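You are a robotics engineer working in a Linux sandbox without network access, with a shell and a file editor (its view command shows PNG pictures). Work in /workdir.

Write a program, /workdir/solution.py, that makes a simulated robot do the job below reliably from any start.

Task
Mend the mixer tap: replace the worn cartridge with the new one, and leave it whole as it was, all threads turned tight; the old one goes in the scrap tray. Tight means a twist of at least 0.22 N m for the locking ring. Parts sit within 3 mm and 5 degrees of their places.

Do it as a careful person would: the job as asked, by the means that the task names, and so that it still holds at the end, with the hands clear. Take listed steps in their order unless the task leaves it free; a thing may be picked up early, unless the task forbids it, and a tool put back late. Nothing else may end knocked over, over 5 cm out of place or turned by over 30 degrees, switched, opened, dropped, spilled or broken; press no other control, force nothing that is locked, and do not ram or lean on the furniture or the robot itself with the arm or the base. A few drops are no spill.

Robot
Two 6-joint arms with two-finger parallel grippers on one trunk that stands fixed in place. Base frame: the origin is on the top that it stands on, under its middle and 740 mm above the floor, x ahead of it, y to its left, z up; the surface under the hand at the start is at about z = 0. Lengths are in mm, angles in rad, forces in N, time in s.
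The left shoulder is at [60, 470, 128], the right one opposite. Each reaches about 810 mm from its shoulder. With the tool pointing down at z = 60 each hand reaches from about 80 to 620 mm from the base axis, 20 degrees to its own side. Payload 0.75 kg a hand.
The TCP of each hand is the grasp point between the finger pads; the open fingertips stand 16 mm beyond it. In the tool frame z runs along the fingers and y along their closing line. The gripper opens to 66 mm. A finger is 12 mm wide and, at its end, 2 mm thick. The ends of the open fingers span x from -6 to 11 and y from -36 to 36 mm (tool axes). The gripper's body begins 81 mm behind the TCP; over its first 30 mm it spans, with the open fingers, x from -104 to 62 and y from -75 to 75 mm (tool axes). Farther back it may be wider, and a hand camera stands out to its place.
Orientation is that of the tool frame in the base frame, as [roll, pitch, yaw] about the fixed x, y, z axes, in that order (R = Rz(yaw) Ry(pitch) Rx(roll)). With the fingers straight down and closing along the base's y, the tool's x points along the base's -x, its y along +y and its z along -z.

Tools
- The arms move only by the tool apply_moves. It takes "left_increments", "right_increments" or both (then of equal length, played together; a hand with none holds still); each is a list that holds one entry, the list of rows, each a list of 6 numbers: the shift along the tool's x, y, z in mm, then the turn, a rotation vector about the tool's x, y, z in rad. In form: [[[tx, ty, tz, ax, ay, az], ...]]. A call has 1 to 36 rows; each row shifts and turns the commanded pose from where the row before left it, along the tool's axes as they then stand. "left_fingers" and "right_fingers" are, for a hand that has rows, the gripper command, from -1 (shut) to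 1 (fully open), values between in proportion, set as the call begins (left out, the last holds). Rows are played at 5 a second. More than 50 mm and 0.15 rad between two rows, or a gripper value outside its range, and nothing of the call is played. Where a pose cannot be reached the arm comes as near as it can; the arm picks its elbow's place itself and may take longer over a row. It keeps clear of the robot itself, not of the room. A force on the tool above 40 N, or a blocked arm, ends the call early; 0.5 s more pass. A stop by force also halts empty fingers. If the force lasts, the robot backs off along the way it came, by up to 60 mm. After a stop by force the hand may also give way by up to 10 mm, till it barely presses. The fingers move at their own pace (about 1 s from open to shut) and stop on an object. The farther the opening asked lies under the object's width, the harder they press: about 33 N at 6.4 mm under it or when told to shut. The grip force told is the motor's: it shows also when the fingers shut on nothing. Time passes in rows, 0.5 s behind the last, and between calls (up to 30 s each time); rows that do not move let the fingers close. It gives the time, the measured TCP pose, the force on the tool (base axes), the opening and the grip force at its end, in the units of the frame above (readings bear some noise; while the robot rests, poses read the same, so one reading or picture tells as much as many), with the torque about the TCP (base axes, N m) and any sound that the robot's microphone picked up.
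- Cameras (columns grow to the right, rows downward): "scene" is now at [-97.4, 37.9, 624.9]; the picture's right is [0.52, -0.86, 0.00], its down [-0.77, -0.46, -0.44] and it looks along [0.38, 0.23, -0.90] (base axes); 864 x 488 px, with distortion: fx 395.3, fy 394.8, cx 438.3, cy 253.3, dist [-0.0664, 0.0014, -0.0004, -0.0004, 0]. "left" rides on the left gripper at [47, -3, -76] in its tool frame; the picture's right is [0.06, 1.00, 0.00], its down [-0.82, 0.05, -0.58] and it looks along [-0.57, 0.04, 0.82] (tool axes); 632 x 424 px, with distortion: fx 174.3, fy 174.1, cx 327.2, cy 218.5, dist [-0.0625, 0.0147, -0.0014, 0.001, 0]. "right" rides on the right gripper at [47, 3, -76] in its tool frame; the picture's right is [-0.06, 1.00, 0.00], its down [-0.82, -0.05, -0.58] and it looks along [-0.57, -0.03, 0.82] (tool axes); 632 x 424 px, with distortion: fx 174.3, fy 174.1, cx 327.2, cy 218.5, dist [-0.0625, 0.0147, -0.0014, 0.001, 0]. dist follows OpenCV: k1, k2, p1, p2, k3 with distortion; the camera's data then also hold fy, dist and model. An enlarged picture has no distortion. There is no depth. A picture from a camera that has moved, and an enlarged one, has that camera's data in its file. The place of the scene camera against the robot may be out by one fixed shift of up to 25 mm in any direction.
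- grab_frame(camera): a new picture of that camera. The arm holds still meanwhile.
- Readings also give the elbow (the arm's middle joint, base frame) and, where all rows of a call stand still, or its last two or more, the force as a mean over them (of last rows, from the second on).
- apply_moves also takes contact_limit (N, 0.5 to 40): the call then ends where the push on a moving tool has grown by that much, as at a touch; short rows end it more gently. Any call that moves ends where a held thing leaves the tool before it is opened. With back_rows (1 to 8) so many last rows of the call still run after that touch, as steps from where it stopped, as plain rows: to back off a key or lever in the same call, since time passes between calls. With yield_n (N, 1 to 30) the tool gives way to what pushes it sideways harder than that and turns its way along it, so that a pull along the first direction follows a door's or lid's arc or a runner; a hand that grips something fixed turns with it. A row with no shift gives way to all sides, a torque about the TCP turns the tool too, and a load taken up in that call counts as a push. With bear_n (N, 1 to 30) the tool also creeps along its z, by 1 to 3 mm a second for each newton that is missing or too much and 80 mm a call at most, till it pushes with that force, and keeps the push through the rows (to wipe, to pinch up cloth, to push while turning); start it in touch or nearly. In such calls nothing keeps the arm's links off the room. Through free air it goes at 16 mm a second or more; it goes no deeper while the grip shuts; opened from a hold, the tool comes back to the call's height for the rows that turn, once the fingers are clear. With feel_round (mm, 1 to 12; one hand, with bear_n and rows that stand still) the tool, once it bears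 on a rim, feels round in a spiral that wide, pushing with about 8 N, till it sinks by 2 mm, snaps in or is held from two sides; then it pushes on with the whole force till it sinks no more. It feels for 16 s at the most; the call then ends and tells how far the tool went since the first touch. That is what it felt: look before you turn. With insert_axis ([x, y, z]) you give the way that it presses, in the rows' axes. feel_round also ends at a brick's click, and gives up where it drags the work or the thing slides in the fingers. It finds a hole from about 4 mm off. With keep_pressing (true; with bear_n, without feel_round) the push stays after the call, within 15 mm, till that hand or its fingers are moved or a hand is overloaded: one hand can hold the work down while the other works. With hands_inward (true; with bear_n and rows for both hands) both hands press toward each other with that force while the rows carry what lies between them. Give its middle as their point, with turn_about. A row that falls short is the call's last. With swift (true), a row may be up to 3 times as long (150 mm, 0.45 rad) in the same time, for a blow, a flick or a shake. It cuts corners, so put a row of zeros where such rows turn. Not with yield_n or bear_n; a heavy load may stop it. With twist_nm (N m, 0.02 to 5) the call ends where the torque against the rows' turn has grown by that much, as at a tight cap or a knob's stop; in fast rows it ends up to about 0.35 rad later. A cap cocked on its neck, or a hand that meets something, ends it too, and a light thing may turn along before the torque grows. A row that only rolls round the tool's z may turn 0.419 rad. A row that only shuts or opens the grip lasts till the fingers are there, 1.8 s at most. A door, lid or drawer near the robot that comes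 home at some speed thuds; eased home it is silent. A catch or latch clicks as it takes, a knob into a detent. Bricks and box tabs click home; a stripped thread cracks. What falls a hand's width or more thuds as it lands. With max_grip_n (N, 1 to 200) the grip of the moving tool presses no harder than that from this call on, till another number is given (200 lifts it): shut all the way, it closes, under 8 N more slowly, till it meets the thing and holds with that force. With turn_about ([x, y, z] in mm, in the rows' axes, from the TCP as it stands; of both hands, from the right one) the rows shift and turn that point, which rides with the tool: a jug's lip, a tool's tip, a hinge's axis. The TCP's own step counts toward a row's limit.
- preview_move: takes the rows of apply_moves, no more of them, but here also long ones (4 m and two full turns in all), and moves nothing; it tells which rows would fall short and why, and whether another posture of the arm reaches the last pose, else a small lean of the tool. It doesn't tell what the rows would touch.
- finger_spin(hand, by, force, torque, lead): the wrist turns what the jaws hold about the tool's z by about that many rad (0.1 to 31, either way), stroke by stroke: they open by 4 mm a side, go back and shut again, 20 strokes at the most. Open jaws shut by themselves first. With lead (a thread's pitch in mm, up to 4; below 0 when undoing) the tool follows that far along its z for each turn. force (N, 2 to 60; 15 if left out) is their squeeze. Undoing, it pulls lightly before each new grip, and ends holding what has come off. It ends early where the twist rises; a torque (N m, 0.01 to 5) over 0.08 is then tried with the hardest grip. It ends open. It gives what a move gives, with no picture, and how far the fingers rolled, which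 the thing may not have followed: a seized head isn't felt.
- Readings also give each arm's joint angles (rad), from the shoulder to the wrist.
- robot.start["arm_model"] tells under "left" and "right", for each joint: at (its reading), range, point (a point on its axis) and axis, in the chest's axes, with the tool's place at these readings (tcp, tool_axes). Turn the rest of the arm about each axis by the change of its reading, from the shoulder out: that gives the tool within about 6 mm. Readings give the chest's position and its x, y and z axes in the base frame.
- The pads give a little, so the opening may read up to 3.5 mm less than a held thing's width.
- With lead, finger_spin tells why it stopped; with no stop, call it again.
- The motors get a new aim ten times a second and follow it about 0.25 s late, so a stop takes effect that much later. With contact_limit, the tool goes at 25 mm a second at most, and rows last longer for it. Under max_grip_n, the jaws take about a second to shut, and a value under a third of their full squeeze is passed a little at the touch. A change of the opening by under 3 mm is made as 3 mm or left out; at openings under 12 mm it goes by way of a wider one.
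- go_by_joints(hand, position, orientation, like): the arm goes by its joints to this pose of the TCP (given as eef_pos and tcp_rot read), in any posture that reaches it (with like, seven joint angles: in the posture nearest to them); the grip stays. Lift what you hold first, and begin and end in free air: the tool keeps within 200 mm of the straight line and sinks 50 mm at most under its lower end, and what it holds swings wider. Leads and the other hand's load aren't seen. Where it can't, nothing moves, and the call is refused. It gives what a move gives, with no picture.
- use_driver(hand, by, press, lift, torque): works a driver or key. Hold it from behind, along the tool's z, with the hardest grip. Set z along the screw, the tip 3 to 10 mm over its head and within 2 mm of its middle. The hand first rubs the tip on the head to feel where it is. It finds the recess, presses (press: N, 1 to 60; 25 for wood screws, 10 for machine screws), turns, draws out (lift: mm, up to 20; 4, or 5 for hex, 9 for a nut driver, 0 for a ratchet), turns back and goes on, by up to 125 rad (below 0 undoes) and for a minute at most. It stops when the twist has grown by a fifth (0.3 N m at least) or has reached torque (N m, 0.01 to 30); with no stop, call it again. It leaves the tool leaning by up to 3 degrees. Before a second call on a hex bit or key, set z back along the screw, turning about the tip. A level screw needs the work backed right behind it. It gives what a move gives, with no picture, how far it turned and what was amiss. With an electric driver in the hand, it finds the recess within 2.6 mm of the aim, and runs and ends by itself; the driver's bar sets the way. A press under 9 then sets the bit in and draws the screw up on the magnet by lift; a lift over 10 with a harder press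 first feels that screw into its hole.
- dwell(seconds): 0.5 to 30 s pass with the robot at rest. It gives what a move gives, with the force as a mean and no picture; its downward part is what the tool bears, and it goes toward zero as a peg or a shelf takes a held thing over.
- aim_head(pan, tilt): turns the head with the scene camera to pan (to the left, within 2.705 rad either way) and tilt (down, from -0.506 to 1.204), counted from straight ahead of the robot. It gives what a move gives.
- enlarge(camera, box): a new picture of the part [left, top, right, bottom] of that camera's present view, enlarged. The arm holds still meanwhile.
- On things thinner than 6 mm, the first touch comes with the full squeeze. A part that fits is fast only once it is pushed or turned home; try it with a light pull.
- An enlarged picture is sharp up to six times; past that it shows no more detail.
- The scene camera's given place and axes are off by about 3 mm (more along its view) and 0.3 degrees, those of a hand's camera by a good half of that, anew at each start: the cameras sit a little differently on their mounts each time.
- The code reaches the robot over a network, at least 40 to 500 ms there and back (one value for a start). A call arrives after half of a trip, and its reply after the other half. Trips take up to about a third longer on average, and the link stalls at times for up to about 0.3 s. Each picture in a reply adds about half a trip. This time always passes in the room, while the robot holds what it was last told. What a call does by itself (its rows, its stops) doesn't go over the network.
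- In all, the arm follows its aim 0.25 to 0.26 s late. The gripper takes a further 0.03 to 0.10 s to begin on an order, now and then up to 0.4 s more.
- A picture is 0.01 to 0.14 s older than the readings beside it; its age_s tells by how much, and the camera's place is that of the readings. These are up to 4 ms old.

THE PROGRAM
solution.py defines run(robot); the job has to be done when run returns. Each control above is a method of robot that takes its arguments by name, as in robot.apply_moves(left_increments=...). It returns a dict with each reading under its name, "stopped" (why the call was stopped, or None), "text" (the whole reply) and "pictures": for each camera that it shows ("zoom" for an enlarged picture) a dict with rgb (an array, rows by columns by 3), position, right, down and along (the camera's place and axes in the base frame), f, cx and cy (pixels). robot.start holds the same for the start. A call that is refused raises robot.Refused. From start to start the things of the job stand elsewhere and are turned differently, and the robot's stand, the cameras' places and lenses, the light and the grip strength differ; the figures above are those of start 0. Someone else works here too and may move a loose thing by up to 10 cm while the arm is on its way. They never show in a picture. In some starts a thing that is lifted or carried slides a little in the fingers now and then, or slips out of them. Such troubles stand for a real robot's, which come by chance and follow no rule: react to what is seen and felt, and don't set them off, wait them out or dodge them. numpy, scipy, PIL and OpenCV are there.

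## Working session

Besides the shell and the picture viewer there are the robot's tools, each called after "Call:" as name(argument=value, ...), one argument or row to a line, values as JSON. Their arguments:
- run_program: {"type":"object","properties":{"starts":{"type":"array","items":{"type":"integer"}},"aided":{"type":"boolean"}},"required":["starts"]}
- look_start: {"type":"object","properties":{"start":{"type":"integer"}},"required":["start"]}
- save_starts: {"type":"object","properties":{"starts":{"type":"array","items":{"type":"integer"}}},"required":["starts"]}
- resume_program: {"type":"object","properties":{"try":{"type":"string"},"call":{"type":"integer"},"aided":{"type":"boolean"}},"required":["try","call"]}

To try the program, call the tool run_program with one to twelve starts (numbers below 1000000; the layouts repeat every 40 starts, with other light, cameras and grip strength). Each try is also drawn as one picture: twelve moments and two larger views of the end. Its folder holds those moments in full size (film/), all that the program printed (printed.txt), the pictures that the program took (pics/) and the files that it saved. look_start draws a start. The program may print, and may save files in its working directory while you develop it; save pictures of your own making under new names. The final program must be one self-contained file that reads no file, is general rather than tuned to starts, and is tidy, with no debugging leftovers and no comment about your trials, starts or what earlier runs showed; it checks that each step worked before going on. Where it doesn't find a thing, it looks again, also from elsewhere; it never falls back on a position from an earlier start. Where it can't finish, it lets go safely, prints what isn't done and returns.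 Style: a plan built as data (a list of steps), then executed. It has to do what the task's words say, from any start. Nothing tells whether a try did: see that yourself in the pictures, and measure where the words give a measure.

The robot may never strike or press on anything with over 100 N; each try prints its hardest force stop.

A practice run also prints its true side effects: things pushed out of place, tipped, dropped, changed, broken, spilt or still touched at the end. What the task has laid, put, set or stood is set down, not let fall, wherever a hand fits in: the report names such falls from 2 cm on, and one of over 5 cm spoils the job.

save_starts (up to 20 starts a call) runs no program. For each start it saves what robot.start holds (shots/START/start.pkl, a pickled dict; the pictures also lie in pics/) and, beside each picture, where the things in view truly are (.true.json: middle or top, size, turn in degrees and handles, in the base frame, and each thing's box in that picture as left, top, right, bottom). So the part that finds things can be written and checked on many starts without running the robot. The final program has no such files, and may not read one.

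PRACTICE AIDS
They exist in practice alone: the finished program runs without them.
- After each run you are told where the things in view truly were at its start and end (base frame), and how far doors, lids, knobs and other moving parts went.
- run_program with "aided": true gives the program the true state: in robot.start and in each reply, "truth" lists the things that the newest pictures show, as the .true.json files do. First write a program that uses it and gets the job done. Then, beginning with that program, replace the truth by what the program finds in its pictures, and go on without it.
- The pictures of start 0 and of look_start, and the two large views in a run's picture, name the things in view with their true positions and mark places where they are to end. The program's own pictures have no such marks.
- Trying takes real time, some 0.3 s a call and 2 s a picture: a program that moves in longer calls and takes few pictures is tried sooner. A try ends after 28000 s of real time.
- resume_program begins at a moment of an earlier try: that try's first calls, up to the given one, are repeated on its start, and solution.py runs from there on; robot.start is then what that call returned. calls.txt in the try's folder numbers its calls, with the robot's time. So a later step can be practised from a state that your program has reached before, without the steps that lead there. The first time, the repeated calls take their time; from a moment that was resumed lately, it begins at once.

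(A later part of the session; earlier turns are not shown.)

```bash
cd /workdir && cat src/10_head.py src/57_parts.py; cat off.py; cat dev_tail.py dev_fall.py dev_slip.py
```

```text
"""Replace the worn cartridge of a mixer tap.

Lengths are in mm, angles in rad, forces in N. Poses are 4 x 4 matrices in the base frame.
The frame of a part has its origin in the middle of its foot and z up along its axis.
"""
import copy
from itertools import islice, product

import cv2
import numpy as np
from scipy.ndimage import gaussian_filter, gaussian_filter1d, map_coordinates
from scipy.spatial import cKDTree
from scipy.spatial.transform import Rotation


class Trouble(Exception):
    """A step cannot go on as planned."""


# ---------------------------------------------------------------- the parts

STEEPEST = 0.72                     # the slant of the tool when it puts a part down


class Part:
    """A part of the tap: where it sits, how it looks and how it is held.

    seat is the height of its foot on the tap and clear the lift that frees it from there.
    grip is the height at which it is held, and width what the fingers then read.
    drums are its solid pieces, rims and corners its round and straight edges, flanks the drums whose sides stand out
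    against the ground, and faces circles on it with the colour they have.
    Once it has fallen over, it shows its sides and under_rims too, and its cores have their colours from wherever
    they are seen. It is then held at one of its waists, clear of its spurs.
    """

    tilt_cost = 150                 # room, in mm per rad, that has to be gained by a slanting grip
    grip_yaws = np.radians(np.arange(0, 360, 15))
    corners, flanks, spurs = NO_EDGES, [], np.zeros((0, 4))
    attitudes = turns(range(0, 360, 10), [0], range(0, 181, 15))

    def __init__(self, name):
        self.name = name
        self.trunk = self.bounds(np.eye(4), 0.4)
        self.hull = np.vstack([self.trunk, self.spurs[:, :3]])
        self.balls = balls([0, 0, self.radius / 2], [0, 0, max(self.height - self.radius, self.radius / 2)], self.radius + 2)

    def grip_at(self, pose, yaw, tilt=0.0):
        """The tool's pose for holding the part where it stands; yaw is counted from the part's own."""
        return pose @ pointing_down([0, 0, self.grip], yaw) @ frame([0, 0, 0], rotation([0, tilt, 0]))

    def contour(self, eye):
        """The edges that the part may show to an eye on any side of it."""
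        return joined(self.rims, self.under_rims, flank_lines(eye, self.sides))

    def lowest(self, poses, perched=False):
        """The height of the part's lowest point. Of a part that is perched on the tap, the spurs may hang lower."""
        return (poses[..., 2, :3] @ (self.trunk if perched else self.hull).T).min(-1) + poses[..., 2, 3]

    def alike(self, attitudes, attitude):
        """Whether the part looks about the same in each of some attitudes as in another one."""
        return length((attitudes - attitude) @ [0, 0, 1]) < 0.6

    def landing(self, held):
        """The attitude in which the part, held like this, is put down: on its foot, leaning if need be, on its side or top."""
        fingers = held[2, :3]
        slant = np.arccos(np.clip(-fingers[2], -1, 1))
        lean = np.pi if slant > 2.45 else np.pi / 2 if slant > STEEPEST + 0.36 else max(slant - STEEPEST, 0)
        pose = frame([0, 0, 0], rotation(unit(np.cross(fingers, [0, 0, -1])) * lean))
        return raised(pose, -self.lowest(pose)) if lean else pose

    def tinted(self, view, pose):
        """Whether what stands at this pose has the colours that tell the part from things of like shape."""
        return True

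    def blindness(self, yaw):
        """From 0 to 1, how badly the hand camera sees which way the part is turned in such a grip."""
        return 0.0

    def above(self, grip, gap):
        """The tool drawn back from a grip till the fingertips are that far over the part."""
        return backed(grip, self.height - self.grip + FINGERTIP + gap)

    def bounds(self, pose, margin):
        """Points round the part, for enlarging a picture."""
        return placed(pose, np.vstack([around([0, 0, z], radius + margin) for radius, *ends in self.drums for z in ends]))


class Lever(Part):
    seat, height, radius, clear = 155, 45, 22.5, 34
    grip, width, opening, grip_yaws = 23, 43.2, 64, [np.pi, 0]
    drums = [(20.3, 0, 34.9)]
    rims = circles((20.6, 35))
    corners = lines(0.65, *([[x, side * y, 36.1] for x, y in [(-3.05, 0.3), (3.05, 0.3), (3.05, 5), (-3.05, 5), (-3.05, 0.3)]]
                          for side in (1, -1)))
    faces = {"grey": [(10, 35), (17, 35)]}
    middle, waists, sides = [25, 0, 25], [8, 12, 17], [(22.2, 0, 16), (21.3, 16, 33)]
    under_rims = circles((22.5, 0), (12.5, -0.2))
    arm = np.array([[22, 0, 29], [98, 0, 42.5]])
    cores = {"grey": np.vstack([circles((9, 10), (9, 25))[0][::4], np.linspace(*arm, 16)])}
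    spurs = np.vstack([balls(*(arm + [0, 5, 0]), 3), balls(*(arm - [0, 5, 0]), 3)])
    attitudes = np.vstack([turns(range(0, 360, 6), [-35, 3, 40], range(0, 360, 45)), turns(range(0, 360, 8), [65], [-30, 0, 30])])

    def __init__(self, name):
        super().__init__(name)
        self.balls = np.vstack([self.balls, balls([20, 0, 32], [92, 0, 40], 11)])

    def alike(self, attitudes, attitude):
        return super().alike(attitudes, attitude) & (length((attitudes - attitude) @ [1, 0, 0]) < 0.25)

    def tinted(self, view, pose):
        return find_mark(view, placed(pose, MARK)[0], 20) is not None

    def contour(self, eye):
        aside = np.sign(np.cross(self.arm[1] - self.arm[0], eye - self.arm[0])) * [0, 7.5, 2.5]
        tip = self.arm[1] + [aside, -aside]
        return joined(super().contour(eye), lines(1.6, self.arm + aside, self.arm - aside), lines(0.6, tip))


class Ring(Part):
    seat, height, radius, clear = 129, 25, 26.6, 60
    grip, width, opening = 21.5, 52, 66
    drums = [(26.3, 0, 22.6)]
    rims = circles((26.6, 0), (26.6, 22.7), (24.1, 25.2), (12.5, 25.2))
    faces = {"brass": [(18, 25.2), (25.4, 24), (26.6, 12)]}
    middle, waists, sides = [0, 0, 12.5], [7, 12, 17], [(26.6, 0, 22.7)]
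    under_rims = circles((22.3, -0.2))
    cores = {"brass": circles((23, 12))[0][::4]}


class Cartridge(Part):
    seat, height, radius, clear = 112, 68, 20.5, 44
    grip, width, opening, tilt_cost = 60, 20.5, 40, 25
    drums = [(17.2, 0, 36.9), (10.7, 37, 48.9), (4.7, 49, 66.4)]
    flanks = [(17.5, 14, 36), (4.9, 51, 66)]
    middle, waists, sides = [0, 0, 30], [22, 51], [(17.5, 1, 37), (11.05, 38, 49), (4.9, 50, 66)]
    under_rims = circles((17, 0))
    attitudes = turns(range(0, 360, 10), [0], range(0, 121, 15))
    corners = lines(0.6, *([[x, side * y, 28] for x, y in [(-3.5, 17.4), (-3.5, 20.75), (3.5, 20.75), (3.5, 17.4)]]
                         for side in (1, -1)))

    def __init__(self, name, colour, band):
        super().__init__(name)
        self.rims = circles((17.5, band), (17.5, 37), (16.5, 38), (11.05, 38), (11.05, 49), (10, 50),
                               (4.9, 50), (4.9, 66.5), (3.5, 68))
        self.faces = {colour: [(14, 38)], "brass": [(3.5, 54), (3.5, 61), (3.5, 67)]}
        self.cores = {colour: circles((9, 25))[0][::4], "brass": np.linspace([0, 0, 56], [0, 0, 66], 6)}

    def tinted(self, view, pose):
        shoulder = circles((14, 38))[0]
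        shoulder = shoulder[~hidden(shoulder, (inverse(pose) @ view.pose)[:3, 3], self.drums)]
        tint = np.nanmedian(view.read(view.colours.redness + view.colours.yellowness, placed(pose, shoulder)))
        return tint < -0.55 if "blue" in self.faces else tint > -0.45

    def blindness(self, yaw):
        return np.cos(yaw) ** 2


MARK = np.array([[0, 0, HUB_TOP - Lever.seat]])
LEVER, RING = Lever("lever"), Ring("locking ring")
WORN, NEW = Cartridge("worn cartridge", "not_blue", 1), Cartridge("new cartridge", "blue", 12.5)


"""offline helpers: loads the program's parts into this namespace"""
import glob,json,pickle,sys,os
for _f in sorted(glob.glob('/workdir/src/[1-8]*.py')): exec(compile(open(_f).read(),_f,'exec'))
from scipy.optimize import least_squares
from plot import panel,save
from montage import montage
np.set_printoptions(precision=2, suppress=True, linewidth=190)
def load(path):
    path=path.replace('.png','').replace('.json',''); d=json.load(open(path+'.json')); d['rgb']=cv2.imread(path+'.png')[:,:,::-1].copy(); return d
def recs(run):
    out=[]; f=open(f'/workdir/runs/{run}/rec.pkl','rb')
    while True:
        try: out.append(pickle.load(f))
        except (EOFError,pickle.UnpicklingError): return out
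class Stub:
    def __init__(s,start): s.start=start
def shot(s): return pickle.load(open(f'/workdir/shots/{s}/start.pkl','rb'))
def things(s): return {t['name']:t for c in ('scene','left','right') for t in json.load(open(f'/workdir/shots/{s}/pics/000_{c}.true.json'))['things']}
def draw(view,sets,box=None,scale=1.5,gamma=0.7,text=''):
    x0,y0,x1,y1=box or (0,0,*view.size); c=cv2.resize(view.rgb[y0:y1,x0:x1,::-1],None,fx=scale,fy=scale,interpolation=cv2.INTER_CUBIC); c=np.clip(255*(c/255.)**gamma,0,255).astype(np.uint8)
    for uv,col in zip(sets,[(0,255,0),(0,0,255),(255,0,255),(255,255,0),(0,255,255)]*5):
        for u,v in (np.reshape(uv,(-1,2))-[x0,y0]+.5)*scale-.5:
            if 0<=u<c.shape[1] and 0<=v<c.shape[0]: cv2.circle(c,(int(round(u)),int(round(v))),1,col,-1)
    cv2.putText(c,text,(4,16),0,0.5,(0,255,255),1)
    return c
def views(run):
    V=pickle.load(open(f'/workdir/runs/{run}/views.pkl','rb')); files=sorted((f for f in glob.glob(f'/workdir/runs/{run}/pics/*.png') if not os.path.basename(f).startswith('000')),key=lambda f:int(os.path.basename(f).split('_')[0]))
    R=[(n,r) for n,(name,kw,r,who) in enumerate(recs(run)) if name in('grab_frame','enlarge')]
    assert len(R)==len(files),(len(R),len(files)); byn={n:f for (n,r),f in zip(R,files)}
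    for v in V:
        v['file']=byn[v['n']]; v['run']=run
    return V
def as_view_old(v):
    view=View(load(v['file']),v['pose']); view.angles=v['angles']; return view
class _H: pass
def as_view(v):
    view=View(load(v['file']),v['pose']); view.angles=v['angles']; wood=v['wood'] if 'wood' in v else v['woods'][v['side']]
    view.colours=Colours(view.rgb,wood); view.n=v['n']
    if v['side']!='scene':
        h=_H(); h.width=v['width']; h.mount=v['mount']; view.covered=finger_mask(view,h)
    return view
def overlay(view,part,pose,size=400,text=''):
    m=Match(view,part); uv=[view.pixels(placed(pose,m._visible(pose,e)[0])) for e in (m._round_edges(pose),part.corners)]; c=view.pixels(part.bounds(pose,8)); lo=np.clip(c.min(0)-15,0,view.size-20).astype(int); hi=np.clip(c.max(0)+15,lo+20,view.size).astype(int)
    return draw(view,uv,(*lo,*hi),size/(hi-lo).max(),text=text)
PARTS={p.name:p for p in (LEVER,RING,WORN,NEW)}
def job_of(run, upto=10**6, side=None):
    """rebuilds a Job from a recorded run (true chains uncorrected)"""
    R=recs(run); V=views(run); start=dict(R[0][2]); 
    for c in start['pictures']: start['pictures'][c]['rgb']=cv2.imread(f'/workdir/runs/{run}/pics/000_{c}.png')[:,:,::-1] if os.path.exists(f'/workdir/runs/{run}/pics/000_{c}.png') else np.zeros((424,632,3),np.uint8)
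    job=Job(Stub(start)); V=[v for v in V if v['n']<=upto]; last=V[-1]; job.tap=last['tap']; job.places={PARTS[k]:v for k,v in last['places'].items()}
    ov=[v for v in V if v['side']=='scene' and v['who'].startswith('calibrate')]; later=[v for v in views(run) if v['side']=='scene' and v['n']>ov[-1]['n']]
    shift=later[0]['pose'][:3,3]-load(later[0]['file'])['position'] if later else np.zeros(3); ov=[as_view(v) for v in ov][::-1]
    for view in ov: view.pose=frame(shift)@view.pose
    job.table=Table(ov,job.tap,job.hands)
    for h in job.hands: h.hurdle=job.table.hurdle
    job.hand=job.hands[[v for v in V if v['side']!='scene'][0]['side']=='right']
    return job
def photos(*runs):
    """(run, part, truth, whole view record, zoom view record) of fallen parts"""
    import re,ast
    out=[]
    for d in sorted(d for r in runs for d in glob.glob(f'/workdir/runs/{r}_*')):
        run=os.path.basename(d); V={v['n']:v for v in views(run)}; truth=None
        for l in open(d+'/log.txt'):
            if l.startswith('TRUE'): truth=ast.literal_eval(l[5:])
            m=re.match(r'PHOTO (.*) (\d+)$',l)
            if m and int(m[2])+1 in V: out.append((run,PARTS[m[1]],truth,V[int(m[2])],V[int(m[2])+1]))
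    return out


# ================= development harness (not part of the final program)
import pickle as _pickle, sys as _sys, time as _time, traceback as _tb
np.set_printoptions(precision=2, suppress=True, linewidth=200)
_log = open('log.txt', 'w'); _G = {'n': 0, 'truth': {}, 'clock': 0, 'views': [], 'job': None, 'matches': []}
def log(*a): print(*a, file=_log, flush=True)
def _who(skip=2):
    names = []; f = _sys._getframe(skip)
    while f and f.f_code.co_name not in ('run', '_run', '<module>', 'attempt'):
        names.append(f.f_code.co_name); f = f.f_back
    return '/'.join(n for n in names[::-1] if not n.startswith('_') and not n.startswith('<'))
class _Rec:
    def __init__(s, robot):
        s._r = robot; s.start = robot.start; s.Refused = robot.Refused; s.f = open('rec.pkl', 'wb'); s.keep('start', {}, robot.start, '')
    def keep(s, name, kw, r, who):
        d = {k: v for k, v in r.items() if k != 'pictures'}
        d['pictures'] = {c: {k: v for k, v in p.items() if k != 'rgb'} for c, p in r.get('pictures', {}).items()}
        _pickle.dump((name, kw, d, who), s.f); s.f.flush(); _G['clock'] = r.get('clock', _G['clock']); _G['reply'] = r
        if r.get('truth') and name not in ('apply_moves',):
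            tr = r['truth']; lists = [tr] if isinstance(tr, list) else [v['things'] if isinstance(v, dict) else v for v in tr.values()]
            for L in lists:
                for t in L:
                    if isinstance(t, dict) and 'centre' in t: _G['truth'][t['name']] = t
    def __getattr__(s, name):
        def call(**kw):
            r = getattr(s._r, name)(**kw); _G['n'] += 1; s.keep(name, kw, r, _who())
            if name == 'preview_move' and 'every row is in reach' not in r['text']: log('   preview:', r['text'][:300])
            return r
        return call
_play0 = Hand._play
def _play(self, rows, **options):
    ok = _play0(self, rows, **options); t = self.tool; job = _G['job']; p = t[:3, 3]
    if job.tap is not None and length(p[:2] - job.tap[:2, 3]) < 40: p = placed(inverse(job.tap), p)
    log('%4d %6.1f %s %-44s p%7.1f%7.1f%7.1f tilt%4.1f q6%5.2f F%5.1f%5.1f%6.1f tw%5.2f w%5.1f %s %s' % (_G['n'], _G['clock'], self.side[0], _who()[-44:], *p, np.degrees(np.arccos(min(1, -t[2, 2]))), self.angles[5], *self.force, self.twist, self.width, self.stopped or '', self.heard[:90]))
    return ok
Hand._play = _play
_look0 = Eye.look
def _look(self, points=None):
    view = _look0(self, points); job = _G['job']; hand = self if isinstance(self, Hand) else None; view.n = _G['n']
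    _G['views'].append(dict(n=_G['n'], who=_who(2), pose=view.pose, angles=view.angles, tool=hand and hand.tool, width=hand and hand.width, mount=hand and hand.mount, side=self.side, truth=dict(_G['truth']), tap=job.tap, wood=self.wood, places={p.name: v for p, v in job.places.items()}, held=hand and hand.held))
    _pickle.dump(_G['views'], open('views.pkl', 'wb')); log('%4d        picture %s %s' % (_G['n'], self.side, _who(2)))
    return view
Eye.look = _look
def _wrap(name):
    f0 = getattr(Match, name)
    def _f(self, *a):
        t = _time.process_time(); self.share = 0; pose = f0(self, *a); guess = a[0] if name == 'standing' else a[0] @ a[1]
        _G['matches'].append(dict(n=self.view.n, kind=name, part=self.part.name, args=a, pose=pose, share=self.share, who=_who(2))); _pickle.dump(_G['matches'], open('matches.pkl', 'wb'))
        text = 'none'
        if pose is not None:
            d = inverse(guess) @ pose; text = 'at %s off %s turn %s' % (pose[:3, 3].round(1), d[:3, 3].round(1), np.degrees(rotation_vector(d)).round(1))
            if _who(2).endswith('on_tap'): d = inverse(_G['job'].seat(self.part)) @ pose; text = 'seat %s turn %s' % (d[:3, 3].round(1), np.degrees(rotation_vector(d)).round(1))
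            if name == 'in_fingers': text += ' held %s' % (inverse(a[0]) @ pose)[:3, 3].round(1)
        log('%4d        MATCH %s %s share %.2f %s (%.1f s)' % (self.view.n, _who(2), self.part.name, self.share, text, _time.process_time() - t))
        return pose
    setattr(Match, name, _f)
_wrap('standing'); _wrap('in_fingers')
_init0 = Job.__init__
def _init(self, robot): _G['job'] = self; _init0(self, robot)
Job.__init__ = _init
_ag0 = Calibration.agreeing
def _ag(c):
    a = _ag0(c)
    if len(c.sights) >= 4: log('CAL dq', np.degrees(c.values[:5]), 'mount', c.values[5:8], np.degrees(c.values[8:11]), 'lift %.1f' % c.values[14], 'tap', c.tap[:2, 3], '%.1f' % np.degrees(yaw_of(c.tap)), 'agree', a, len(c.sights))
    return a
Calibration.agreeing = _ag
_ref0 = Match.refine
def _ref(self, *a):
    pose, share = _ref0(self, *a); self.share = max(getattr(self, 'share', 0), share); return pose, share
Match.refine = _ref
_tray0 = Job.see_tray
def _tray(self, views):
    ok = _tray0(self, views); log('TRAY', len(views), ok, None if self.tray is None else (self.tray[:2, 3], round(np.degrees(yaw_of(self.tray))))); return ok
Job.see_tray = _tray
_ti0 = Trouble.__init__
def _ti(self, *a): _ti0(self, *a); log('%4d        TROUBLE %s: %s' % (_G['n'], _who(2), a[0]))
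Trouble.__init__ = _ti
_at0 = attempt
def attempt(robot, action, *a):
    def _traced(*a):
        try: action(*a)
        except ValueError: log(_tb.format_exc()); print('VALUEERROR', _tb.format_exc()[-500:]); raise
    return _at0(robot, _traced, *a)
_af0 = Calibration.add_fingers
def _af(c, view): _af0(c, view); log('FINGERS', c.hand.side, c.fingers and np.sum(np.abs(c.fingers[0].misses(c.hand.mount)) < 1.2), c.values[5:8])
Calibration.add_fingers = _af
_run0 = run
def run(robot):
    t = _time.time()
    try: _run0(_Rec(robot))
    except Exception: log(_tb.format_exc()); print(_tb.format_exc()[-600:])
    print('calls', _G['n'], 'clock', _G['clock'], 'real %.0f' % (_time.time() - t), 'MB', __import__('resource').getrusage(0).ru_maxrss // 1024)

# ================= development: log the recovery of fallen parts
TRUE_NAMES = {'lever': 'tap lever'}
def true_of(job, part):
    t = _G['truth'].get(TRUE_NAMES.get(part.name, part.name))
    if t is None or 'tap0' not in _G: return np.zeros(3), None
    place = np.array(t['centre'], float); place[:2] += job.tap[:2, 3] - _G['tap0']
    return place, t.get('tilt')
_fn0 = Job.find_new
def _fn(job):
    if 'locking ring' in _G['truth']: _G['tap0'] = np.array(_G['truth']['locking ring']['centre'][:2], float)
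    _fn0(job)
PLAN[2] = (PLAN[2][0], _fn)
_lp0 = Job.likely_places
def _lp(self, part):
    for p in _lp0(self, part): log('%4d LIKELY %s' % (_G['n'], part.name), p.round(), 'TRUE', *true_of(self, part)); yield p
Job.likely_places = _lp
_add0 = Sighting.add
def _add(self, hand, reach):
    _add0(self, hand, reach); self.rec = getattr(self, 'rec', []) + [(self.views[-1].n, self.place.copy(), reach)]; self.side = hand.side
Sighting.add = _add
_st0 = Sighting.settle
def _st(self, reach):
    t = _time.process_time(); ok = _st0(self, reach); pose, part = self.pose, self.part; true, tilt = true_of(_G['job'], part)
    _G['matches'].append(dict(n=self.rec[-1][0], kind='fallen', rec=self.rec, part=part.name, slack=self.slack, pose=pose, share=self.score, true=true, tilt=tilt, side=self.side, who=_who(2))); _pickle.dump(_G['matches'], open('matches.pkl', 'wb'))
    text = 'at %s tilt %.0f low %.1f err %s' % (pose[:3, 3].round(), np.degrees(np.arccos(np.clip(pose[2, 2], -1, 1))), part.lowest(pose), (placed(pose, [38, 0, 22.5] if part is LEVER else [0, 0, part.height / 2]) - true).round())
    log('%4d SEEN%d %s %s near %s score %.2f %s TRUE %s %s (%.0f s)' % (_G['n'], len(self.rec), self.side, part.name, self.place.round(), self.score, text, true.round(), tilt, _time.process_time() - t))
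    return ok
Sighting.settle = _st
_fg0 = Job.fallen_grip
def _fg(self, hand, part, pose, most=4.0):
    t = _time.process_time(); grip = _fg0(self, hand, part, pose, most)
    if grip is None: log('%4d NO GRIP %s most %.1f (%.1f s)' % (_G['n'], pose[:3, 3].round(), most, _time.process_time() - t)); return
    tool = inverse(pose) @ grip
    log('%4d GRIP%s slant %.0f side %.0f swing %.0f lean %.0f height %.1f q %s' % (_G['n'], '?' * int(most < 3), *np.degrees(np.arccos(np.clip([-grip[2, 2], np.sqrt(1 - grip[2, 1] ** 2), -tool[2, 2], part.landing(inverse(tool))[2, 2]], -1, 1))), hand_height(grip) - part.lowest(pose), hand.true.solve(grip))); return grip
Job.fallen_grip = _fg

# ================= development: let parts fall shortly after they are lifted, to practise the recovery
_rng = np.random.default_rng(int(_time.time() * 1000) % 100000)
_S = {'part': None, 'done': 0}
_follow0 = Hand.follow
def _follow(self, path):
    who = _who(); job = _G['job']
    if self.part is None: _S['part'] = None
    elif _S['part'] is not self.part:
        at_tap = length((self.tool - job.tap)[:2, 3]) < 20
        _S['part'], _S['from'] = self.part, self.tool[:3, 3].copy()
        _S['at'] = _rng.uniform(12, 75) if _rng.random() < (0.75 if at_tap else 0.3) and 'turn_over' not in who and not _S.get((self.part.name, at_tap)) else 1e9
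        _S[(self.part.name, at_tap)] = True
    if self.part is not None:
        for k, angles in enumerate(path):
            if length(self.true.forward(angles)[:3, 3] - _S['from']) > _S['at']:
                _S['at'] = 1e9; _follow0(self, path[:k + 1]); log('DROP', self.part.name, self.tool[:3, 3], 'after', length(self.tool[:3, 3] - _S['from']))
                self.fingers(self.width + 6); self.fingers(0); self.stopped = 'left the tool'
                if self.holds(): return _follow0(self, path[k:])
                self.feel_hold()
    return _follow0(self, path)
Hand.follow = _follow
```

```bash
cd /workdir && ls runs/039_start224 runs/039_start224/film; grep -n "SEEN\|GRIP\|LIKELY\|TROUBLE\|left the" runs/039_start224/log.txt | head -50; cat src/30_hand.py
```

```text
runs/039_start224:
calls.txt
film
film.png
log.txt
matches.pkl
pics
printed.txt
rec.pkl
solution.py
views.pkl

runs/039_start224/film:
00_0s.png
01_16s.png
02_38s.png
03_71s.png
04_92s.png
05_123s.png
06_200s.png
07_234s.png
08_320s.png
09_398s.png
10_448s.png
11_507s.png
53:  60   79.8 l remove/put_aside/carry/travel/follow         p  136.0  146.2  229.2 tilt14.3 q6-0.48 F  0.1  2.9  -2.0 tw-0.00 w  0.0 stopped in row 9 (left hand): the held thing left the tool; the commanded pose is now the measured one heard: thud
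55:  61        TROUBLE remove/put_aside/carry/travel/follow/feel_hold: the lever slipped out
62:  70 LIKELY lever [201.   2.  58.] TRUE [0. 0. 0.] None
70:  83 SEEN3 left lever near [201.   2.  58.] score 0.38 at [213. -15.  60.] tilt 95 low 36.4 err [205.  28.  57.] TRUE [0. 0. 0.] None (7 s)
71:  83 NO GRIP [213. -15.  60.] most 4.0 (0.3 s)
82: 100 SEEN3 right lever near [201.   2.  58.] score 0.39 at [211. -28.  60.] tilt 89 low 37.9 err [204.  15.  53.] TRUE [0. 0. 0.] None (12 s)
83: 100 NO GRIP [211. -28.  60.] most 4.0 (0.2 s)
84: 100 LIKELY lever [136. 145.  18.] TRUE [0. 0. 0.] None
93: 113 SEEN3 left lever near [136. 145.  18.] score 0.36 at [129. 119.  34.] tilt 176 low -2.0 err [169. 114.  14.] TRUE [0. 0. 0.] None (8 s)
94: 113 NO GRIP [129. 119.  34.] most 4.0 (0.7 s)
95: 113 LIKELY lever [186. 174.  18.] TRUE [0. 0. 0.] None
103: 126 SEEN3 left lever near [186. 174.  18.] score 0.25 at [129. 116.   2.] tilt 10 low -1.9 err [165. 136.  18.] TRUE [0. 0. 0.] None (7 s)
104: 126        TROUBLE remove/stand_up: the lever has fallen where it cannot be seen or reached
110: 134 LIKELY lever [201.  -3.  58.] TRUE [0. 0. 0.] None
118: 147 SEEN3 left lever near [201.  -3.  58.] score 0.40 at [212. -16.  62.] tilt 94 low 38.3 err [204.  27.  58.] TRUE [0. 0. 0.] None (10 s)
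119: 147 NO GRIP [212. -16.  62.] most 4.0 (0.3 s)
128: 162 SEEN3 right lever near [201.  -3.  58.] score 0.34 at [209. -29.  61.] tilt 92 low 38.9 err [201.  15.  61.] TRUE [0. 0. 0.] None (8 s)
129: 162 NO GRIP [209. -29.  61.] most 4.0 (0.2 s)
130: 162 LIKELY lever [136. 145.  18.] TRUE [0. 0. 0.] None
139: 175 SEEN3 left lever near [136. 145.  18.] score 0.37 at [131. 119.  38.] tilt 179 low -2.5 err [164.  99.  16.] TRUE [0. 0. 0.] None (7 s)
140: 175 NO GRIP [131. 119.  38.] most 4.0 (0.7 s)
141: 175 LIKELY lever [186. 174.  18.] TRUE [0. 0. 0.] None
149: 188 SEEN3 left lever near [186. 174.  18.] score 0.23 at [129. 116.   2.] tilt 9 low -1.1 err [164. 139.  18.] TRUE [0. 0. 0.] None (8 s)
150: 188        TROUBLE remove/stand_up: the lever has fallen where it cannot be seen or reached
156: 196 LIKELY lever [205.  11.  58.] TRUE [0. 0. 0.] None
164: 209 SEEN3 left lever near [205.  11.  58.] score 0.36 at [204. -14.  56.] tilt 88 low 35.6 err [199.  30.  54.] TRUE [0. 0. 0.] None (8 s)
165: 209 NO GRIP [204. -14.  56.] most 4.0 (0.3 s)
174: 224 SEEN3 right lever near [205.  11.  58.] score 0.39 at [211. -27.  60.] tilt 91 low 38.8 err [205.  16.  55.] TRUE [0. 0. 0.] None (7 s)
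175: 224 NO GRIP [211. -27.  60.] most 4.0 (0.2 s)
176: 224 LIKELY lever [136. 145.  18.] TRUE [0. 0. 0.] None
185: 237 SEEN3 left lever near [136. 145.  18.] score 0.37 at [130. 115.  39.] tilt 179 low -4.3 err [167. 107.  16.] TRUE [0. 0. 0.] None (7 s)
186: 237 NO GRIP [130. 115.  39.] most 4.0 (0.7 s)
187: 237 LIKELY lever [186. 174.  18.] TRUE [0. 0. 0.] None
195: 250 SEEN3 left lever near [186. 174.  18.] score 0.23 at [130. 116.   3.] tilt 10 low -1.0 err [161. 144.  18.] TRUE [0. 0. 0.] None (9 s)
196: 250        TROUBLE remove/stand_up: the lever has fallen where it cannot be seen or reached
# ---------------------------------------------------------------- arms

JOINTS = [0, 1, 3, 4, 5, 6]
STIFFNESS = np.array([90.0, 200, 220, 20, 37, 10])     # of the joints, in N m per rad
DRAG = 6.0                          # the push that the joints' friction feigns on the way down
FINGERTIP = 16.0
TRAVEL = 232.0                      # height of the tool between places
REACH = 530.0                       # how far from its shoulder a hand can point straight down over the tap
CAMERA_PLACE = {"left": [46.4, -2.8, -75.9], "right": [46.4, 2.8, -75.9]}
POST = np.zeros(2)                  # the foot of the head's post
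HEAD_AIMS = [(1.1, 1.2), (-1.1, 1.2), (0.1, 1.12)]


class Chain:
    """Kinematics of one arm."""

    def __init__(self, model, chest):
        self.rest = np.array(model["at"])[JOINTS]
        self.points = np.array(model["point"])[JOINTS] + chest
        self.axes = unit(np.array(model["axis"])[JOINTS])
        self.low, self.high = np.array(model["range"])[JOINTS].T
        self.low[2] += 0.30             # nearly stretched, the arm falls short of its aims
        self.low[4], self.high[4] = 0.3, self.high[4] - 0.05
        left, _, right = np.linalg.svd(np.array(model["tool_axes"]).T)
        self.tool = frame(np.array(model["tcp"]) + chest, left @ right)
        self.shoulder = self.points[0, :2]

    def corrected(self, offsets, lift):
        """The same arm with its joints beyond their readings by offsets, and standing higher by lift."""
        chain = copy.copy(self)
        chain.rest, chain.points, chain.tool = self.rest - offsets, self.points + [0, 0, lift], raised(self.tool, lift)
        return chain

    def forward(self, angles, with_jacobian=False):
        pose, axes, points = np.eye(4), [], []
        for axis, point, angle in zip(self.axes, self.points, angles - self.rest):
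            axes.append(pose[:3, :3] @ axis)
            points.append(placed(pose, point))
            turn = rotation(axis * angle)
            pose = pose @ frame(point - turn @ point, turn)
        pose = pose @ self.tool
        if not with_jacobian:
            return pose
        return pose, np.hstack([np.cross(axes, pose[:3, 3] - points), axes]).T

    def solve(self, goal, angles=None):
        """Joint angles for a pose, near the given ones or elbow up; None if there are none."""
        fresh = angles is None
        if fresh:
            x, y = goal[:2, 3] - self.shoulder
            angles = np.array([np.arctan2(y, x) * self.axes[0, 2], 0, 1.6, 0, 1.54, 0])
            angles[5] = wrapped(yaw_of(goal) - yaw_of(self.forward(angles)))
        for _ in range(40):
            pose, jacobian = self.forward(angles, True)
            error = difference(goal, pose)
            if length(error[:3]) < 0.01 and length(error[3:]) < 1e-4:
                return np.r_[angles[:5], wrapped(angles[5])] if fresh else angles
            step = np.linalg.lstsq(jacobian, error, rcond=None)[0]
            angles = angles + step / max(1.0, np.abs(step).max() / 0.3)
        return None

    def allows(self, angles, margin=0.02):
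        return angles is not None and bool(np.all((angles > self.low + margin) & (angles < self.high - margin)))


class Eye:
    """One of the robot's cameras."""

    def __init__(self, robot, side):
        self.robot, self.side = robot, side
        self.wood = None                # the table top's colour in this camera

    def look(self, points=None):
        """A new picture; enlarged around the points if there are any."""
        if points is None:
            view = self.view_of(self.robot.grab_frame(camera=self.side)["pictures"][self.side])
            self.wood = view.table_colour() if self.wood is None else self.wood
        else:
            if self.wood is None:
                self.look()
            box = View(self.robot.start["pictures"][self.side], self.camera).box_round(points)
            view = self.view_of(self.robot.enlarge(camera=self.side, box=box)["pictures"]["zoom"])
        view.colours = Colours(view.rgb, self.wood)
        return view


class Head(Eye):
    """The scene camera."""

    def __init__(self, robot):
        super().__init__(robot, "scene")
        self.shift = np.zeros(3)        # of its true place from the stated one
        self.stated = stated_pose(robot.start["pictures"]["scene"])

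    @property
    def camera(self):
        return frame(self.shift) @ self.stated

    def view_of(self, picture):
        self.stated = stated_pose(picture)
        return View(picture, self.camera)

    def survey(self):
        """Pictures of the whole table, the one straight ahead first."""
        views = []
        for pan, tilt in HEAD_AIMS:
            self.robot.aim_head(pan=pan, tilt=tilt)
            views.insert(0, self.look())
        return views


class Hand(Eye):
    """One arm with its gripper and camera. It corrects for the joints' zero errors and friction."""

    def __init__(self, robot, side):
        super().__init__(robot, side)
        self.chain = Chain(robot.start["arm_model"][side], np.array(robot.start["chest position"]))
        self.true = self.chain          # where the readings really put the tool
        self.bias = np.zeros(6)         # learnt part of the lead that the command needs
        self._read(robot.start)
        self.command = self.reading
        camera = stated_pose(robot.start["pictures"][side])
        self.stated_mount = frame(CAMERA_PLACE[side], self.reading[:3, :3].T @ camera[:3, :3])
        self.stated_error = frame(camera[:3, 3] - placed(self.reading, CAMERA_PLACE[side]))
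        self.mount = self.stated_mount  # the camera in the tool frame
        self.measured = False           # whether the mount has been fitted to pictures
        self.home = pointing_down([300, 0.93 * self.chain.shoulder[1], 326], np.pi)
        self.part = self.held = None    # what it carries, and its pose in the tool frame
        self.other = None
        self.hurdle = lambda place: 0   # how much higher than usual a place has to be passed

    # -- state

    def _read(self, reply):
        roll, pitch, yaw = reply[self.side + "_tcp_rot"]
        axes = rotation([0, 0, yaw]) @ rotation([0, pitch, 0]) @ rotation([roll, 0, 0])
        self.reading = frame(reply[self.side + "_eef_pos"], axes)
        angles = np.array(reply[self.side + "_joint angles"])[JOINTS]
        exact = self.chain.solve(self.reading, angles)
        self.angles = angles if exact is None else exact
        self.force = np.array(reply.get(self.side + "_mean force", reply[self.side + "_force"]))
        self.twist = float(np.array(reply[self.side + "_torque"]) @ axes[:, 2])
        self.width = reply[self.side + "_gripper_width"]
        text = reply.get("text", "")
        self.stopped = reply.get("stopped") or ("out of reach" if "hand out of reach" in text else None)
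        self.heard = "".join(line for line in text.splitlines() if line.startswith("heard:"))

    @property
    def tool(self):
        return self.true.forward(self.angles)

    def distance(self, places):
        return length(places[..., :2] - self.chain.shoulder)

    def reaches(self, goal, margin=0.04):
        return self.chain.allows(self.true.solve(goal), margin)

    def yaw_for(self, place, wrist):
        """The yaw that the tool has over a place when its last joint stands at wrist."""
        x, y = np.asarray(place)[:2] - self.chain.shoulder
        return np.arctan2(y, x) + np.pi + wrist + (self.chain.rest - self.true.rest)[5]

    # -- pictures

    @property
    def camera(self):
        return self.tool @ self.mount

    def view_of(self, picture):
        angles = self.chain.solve(inverse(self.stated_error) @ stated_pose(picture) @ inverse(self.stated_mount), self.angles)
        view = View(picture, None)
        view.angles = self.angles if angles is None else angles
        view.pose = self.true.forward(view.angles) @ self.mount
        view.covered = finger_mask(view, self)
        return view

    def level_by(self, seen):
        """Correct the zero errors of the wrist by a thing on the table that was seen at this pose."""
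        tool, jacobian = self.true.forward(self.angles, True)
        offsets = np.linalg.solve(jacobian[3:5, 3:5], np.cross(seen[:3, 2], [0, 0, 1])[:2])
        turned = self.true.corrected(np.r_[0, 0, 0, offsets, 0], 0)
        seen = turned.forward(self.angles) @ inverse(tool) @ seen
        self.true = turned.corrected(np.zeros(6), -seen[2, 3])
        return at_height(seen, 0)

    # -- moves

    def _rows(self, commands):
        rows, last = [], self.command
        for command in commands:
            step = inverse(last) @ command
            turn = rotation_vector(step)
            parts = int(max(length(step[:3, 3]) / 49, length(turn) / 0.148)) + 1
            for part in range(parts):
                shift = rotation(-turn * part / parts) @ step[:3, 3] / parts
                rows.append(np.r_[shift, turn / parts].tolist())
            last = command
        return rows

    def _play(self, rows, **options):
        """Play rows, rounded as finely as the robot takes them. False if the move was stopped."""
        for first in range(0, len(rows), 36):
            batch = [[round(value, 1 if k < 3 else 4) for k, value in enumerate(row)] for row in rows[first:first + 36]]
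            self._read(self.robot.apply_moves(**{self.side + "_increments": [batch]}, **options))
            if self.stopped:
                self.command = self.reading
                return False
            for row in batch:
                self.command = self.command @ frame(row[:3], rotation(row[3:]))
        return True

    def _lead(self, directions, angles):
        """How far the command must run ahead of joints that move in these directions."""
        load = 0.035 * (self.distance(self.chain.forward(angles)[:3, 3]) - 250)
        friction = np.array([2.5, 11.5 + load, 8, 2, 3.5, 2.5])
        return self.bias + (directions * friction - [0, 6.5 + load, 0, 0, 0, 0]) / 1000

    def _commands(self, path):
        steps = np.diff([self.angles, *path], axis=0)
        return [self.chain.forward(angles + self._lead(np.tanh(step / 0.002), angles))
                for angles, step in zip(path, steps)]

    def follow(self, path):
        """Go through a list of joint angles. False if the move was stopped."""
        before = path[-2] if len(path) > 1 else self.angles
        if not self._play(self._rows(self._commands(path))):
            if self.part is not None and "left the tool" in self.stopped:
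                self.feel_hold()
            return False
        self._learn(np.where(np.abs(path[-1] - before) > 0.004, np.sign(path[-1] - before), 0), 0.4)
        return True

    def _lag(self):
        aim = self.chain.solve(self.command, self.angles)
        return self._lead(np.zeros(6), self.angles) if aim is None else aim - self.angles

    def _learn(self, directions, gain):
        surprise = np.clip(self._lag() - self._lead(directions, self.angles), -0.01, 0.01)
        self.bias = self.bias + gain * np.abs(directions) * surprise

    def _posture(self, pose, wrist=None, near=None, bent=0.16):
        """Joint angles for a pose, with the last one set if it is given. Far out the tool leans to keep the elbow bent."""
        outward = unit(np.r_[pose[:2, 3] - self.chain.shoulder, 0])
        for lean in np.arange(0, 0.6, 0.015):
            angles = self.true.solve(frame(pose[:3, 3], rotation(np.cross(outward, [0, 0, lean])) @ pose[:3, :3]), near)
            if angles is not None and self.chain.allows(np.r_[angles[:5], 0], np.array([0.04, 0.04, bent, 0.04, 0.04, 0])):
                return angles if wrist is None else np.r_[angles[:5], wrist]
        raise Trouble("the %s arm cannot reach there" % self.side)

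    def move(self, goal, step=15):
        """Go straight to a nearby pose. False if the move was stopped."""
        start, path = self.tool, [self.angles]
        change = difference(goal, start)
        count = int(max(length(change[:3]) / step, length(change[3:]) / 0.12)) + 1
        for share in np.arange(1, count + 1) / count:
            pose = frame(start[:3, 3] + share * change[:3], rotation(share * change[3:]) @ start[:3, :3])
            path.append(self._posture(pose, near=path[-1], bent=0.04))
        return self.follow(path[1:])

    def route(self, goal, height, berth):
        """Joint angles for going up to height, across round the camera post, and down to the goal."""
        start, final = self.tool, self.true.solve(goal)
        if not self.chain.allows(final, 0.04):
            final = self._posture(goal, np.clip(wrapped(yaw_of(goal) - self.yaw_for(goal[:2, 3], 0)), -3, 3), bent=0.04)
        here, there = start[:2, 3], goal[:2, 3]
        first, last = (max(height + self.hurdle(end[:2, 3]), end[2, 3]) for end in (start, goal))
        path = [self._posture(at_height(start, z), self.angles[5]) for z in spaced(start[2, 3], first, 30)]
        count = int(max(length(there - here) / 30, abs(last - first) / 30, abs(final[5] - self.angles[5]) / 0.135)) + 1
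        for share in np.arange(0, count + 1) / count:
            place = here + (there - here) * share
            for centre, room in ((POST, berth), (self.chain.shoulder, 220)):
                ends = min(length(here - centre) + 450 * share, length(there - centre) + 450 * (1 - share), room)
                place = centre + unit(place - centre) * max(length(place - centre), ends)
            pose = frame(np.r_[place, max(first + (last - first) * share, height + self.hurdle(place))], goal[:3, :3])
            path.append(self._posture(pose, self.angles[5] + (final[5] - self.angles[5]) * share))
        path += [self._posture(at_height(goal, z), final[5]) for z in [last, *spaced(last, goal[2, 3], 25)][:-1]]
        return [angles for angles, after in zip(path, path[1:] + [final]) if np.abs(after - angles).max() > 0.004] + [final]

    def clears_robot(self, path):
        """Whether the hand keeps clear of the robot itself on a path."""
        commands = [self.command, *self._commands(path)[::-(len(path) // 36 + 1)][::-1]]
        places = np.array(commands)[1:, :2, 3]
        if length(places - POST).min() > 200 and self.distance(places).min() > 260:
            return True
        rows = [np.r_[step[:3, 3], rotation_vector(step)].tolist() for step in np.linalg.inv(commands[:-1]) @ commands[1:]]
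        answer = self.robot.preview_move(**{self.side + "_increments": [rows]})["text"]
        return "every row is in reach" in answer or "the other arm" in answer       # which is taken away first

    def way_to(self, goal, height=TRAVEL):
        """A route that keeps clear of the robot itself, or None."""
        try:
            return next(filter(self.clears_robot, (self.route(goal, height, berth) for berth in (170, 230))), None)
        except Trouble:
            return None

    def gets_to(self, goal):
        return self.reaches(goal) and self.reaches(backed(goal, 45)) and self.way_to(goal) is not None

    def _go(self, goal, height):
        if not self.follow(self.way_to(goal, height) or self.route(goal, height, 230)):
            raise Trouble("the %s arm was stopped on its way (%s)" % (self.side, self.stopped))

    def withdraw(self):
        if length((self.home - self.tool)[:3, 3]) > 60:
            self._go(self.home, TRAVEL + 10)

    def travel(self, goal, height):
        self.other.withdraw()
        self._go(goal, height)

    def _change_to(self, pose):
        """The change of the joint angles that leads to a pose close by."""
        error = difference(pose, self.tool)
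        if length(error[:3]) > 35 or length(error[3:]) > 0.35:
            raise Trouble("the %s hand is not where it should be" % self.side)
        return self._posture(pose, near=self.angles, bent=0.04) - self.angles

    def nudge(self, change, learn=True):
        """Ask the joints for one small change, each from the edge of its friction."""
        directions = np.sign(change) * (np.abs(change) > np.array([0.8, 1.2, 1.2, 1.2, 1.2, 3]) / 1000)
        lag, lead, before = self._lag(), self._lead(directions, self.angles), self.angles
        lead = np.where((directions == 0) | (directions * (lag - lead) > 0), lag, lead)
        free = self._play(self._rows([self.chain.forward(before + np.abs(directions) * change + lead)]))
        if free and learn:
            self._learn(directions * ((self.angles - before) * directions > 0.0015), 0.6)
        return free

    def settle(self, goal, across=0.5, along=1.5, tries=8):
        """Bring the fingertips, or the foot of what they carry, exactly to a nearby pose of the tool.

        The wrist, which moves more finely than the arm, takes up the last of the error.
        """
        tip = frame([0, 0, 8] if self.part is None else self.held[:3, 3])
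        for _ in range(tries):
            pose, jacobian = self.true.forward(self.angles, True)
            jacobian[:3] += np.cross(jacobian[3:].T, pose[:3, :3] @ tip[:3, 3]).T
            error = difference(goal @ tip, pose @ tip)
            level = abs(error[2]) < along
            if level and length(error[:2]) < across and length(error[3:]) < 0.015 or self.force[2] > 19:
                break
            change = np.r_[0, 0, 0, np.linalg.solve(jacobian[[0, 1, 5], 3:], error[[0, 1, 5]])]
            if not level or length((error - jacobian @ change)[3:]) > 0.012:
                change = self._change_to(goal)
            if not self.nudge(change):
                raise Trouble("the %s hand met something" % self.side)

    def lower(self, goal, step=2.5, push=7.0, slanting=False):
        """Go down to a pose in small steps, straight or along the fingers. True if the tool met that push on the way."""
        way = goal[:3, 2] / goal[2, 2] if slanting else np.array([0, 0, 1.0])
        for _ in range(int(max(0, self.tool[2, 3] - goal[2, 3]) / step) + 12):
            left = self.tool[2, 3] - goal[2, 3]
            if left < 0.7:
                return False
            change = self._change_to(frame(way * max(left - step, 0)) @ goal)
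            if not self.nudge(change, learn=self.force[2] < DRAG + 3) or self.force[2] > DRAG + push:
                return True
        return True

    def _leaning(self, force):
        """The command under which the tool pushes straight down with this force."""
        change = -force * self.true.forward(self.angles, True)[1][2] * [0, 1, 1, 0, 0, 0] / STIFFNESS / 1000
        return self.chain.forward(self.angles + change + self._lead(np.sign(change), self.angles))

    def press(self, force):
        """Push down; below zero pull up; with zero stop pushing."""
        return self._play(self._rows([self._leaning(force)]))

    def roll(self, angle, force=None, advance=0.0, pace=0.3, **options):
        """Turn about the tool's axis (clockwise from above), pushing with a force and going along the axis."""
        count = int(abs(angle) / pace) + 1
        rows = [] if force is None else self._rows([self._leaning(force)])
        return self._play(rows + [[0, 0, advance / count, 0, 0, angle / count]] * count, **options)

    def fingers(self, opening):
        self._play(self._rows([self._leaning(0)]), **{self.side + "_fingers": float(np.clip(opening / 33 - 1, -1, 1))})
        return self.width

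    def holds(self):
        """Whether the fingers still have the part, and not just the tip of a stem."""
        return self.fingers(0) > 0.7 * self.part.width

    def feel_hold(self):
        if not self.holds():
            raise Trouble("the %s slipped out" % self.part.name)


def spaced(start, end, step):
    """Even steps from start, which is left out, to end."""
    count = int(np.ceil(abs(end - start) / step - 0.01))
    return list(np.linspace(start, end, count + 1)[1:])
```

```bash
cd /workdir && ls runs/039_start224/pics | head -80; cat runs/039_start224/printed.txt | tail -30
```

```text
000_left.json
000_left.png
000_right.json
000_right.png
000_scene.json
000_scene.png
002_scene.json
002_scene.png
004_scene.json
004_scene.png
006_scene.json
006_scene.png
007_zoom.json
007_zoom.png
012_scene.json
012_scene.png
014_scene.json
014_scene.png
016_scene.json
016_scene.png
019_left.json
019_left.png
020_zoom.json
020_zoom.png
023_zoom.json
023_zoom.png
026_zoom.json
026_zoom.png
029_zoom.json
029_zoom.png
030_left.json
030_left.png
031_zoom.json
031_zoom.png
035_zoom.json
035_zoom.png
060_zoom.json
060_zoom.png
062_scene.json
062_scene.png
064_scene.json
064_scene.png
066_scene.json
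066_scene.png
077_scene.json
077_scene.png
079_scene.json
079_scene.png
081_scene.json
081_scene.png
087_zoom.json
087_zoom.png
091_zoom.json
091_zoom.png
096_zoom.json
096_zoom.png
100_right.json
100_right.png
107_zoom.json
107_zoom.png
111_zoom.json
111_zoom.png
116_zoom.json
116_zoom.png
125_zoom.json
125_zoom.png
128_zoom.json
128_zoom.png
132_zoom.json
132_zoom.png
138_zoom.json
138_zoom.png
143_zoom.json
143_zoom.png
147_zoom.json
147_zoom.png
152_scene.json
152_scene.png
154_scene.json
154_scene.png
Trouble: the lever slipped out.
Trouble: the lever has fallen where it cannot be seen or reached.
Trouble: the lever has fallen where it cannot be seen or reached.
Trouble: the lever has fallen where it cannot be seen or reached.
Not done: pull the lever off and put it aside; unscrew the locking ring and put it aside; pull the worn cartridge out and put it in the scrap tray; put the new cartridge in; screw the locking ring tight; push the lever on; take the hands away.
calls 252 clock 507.1 real 397 MB 367
```

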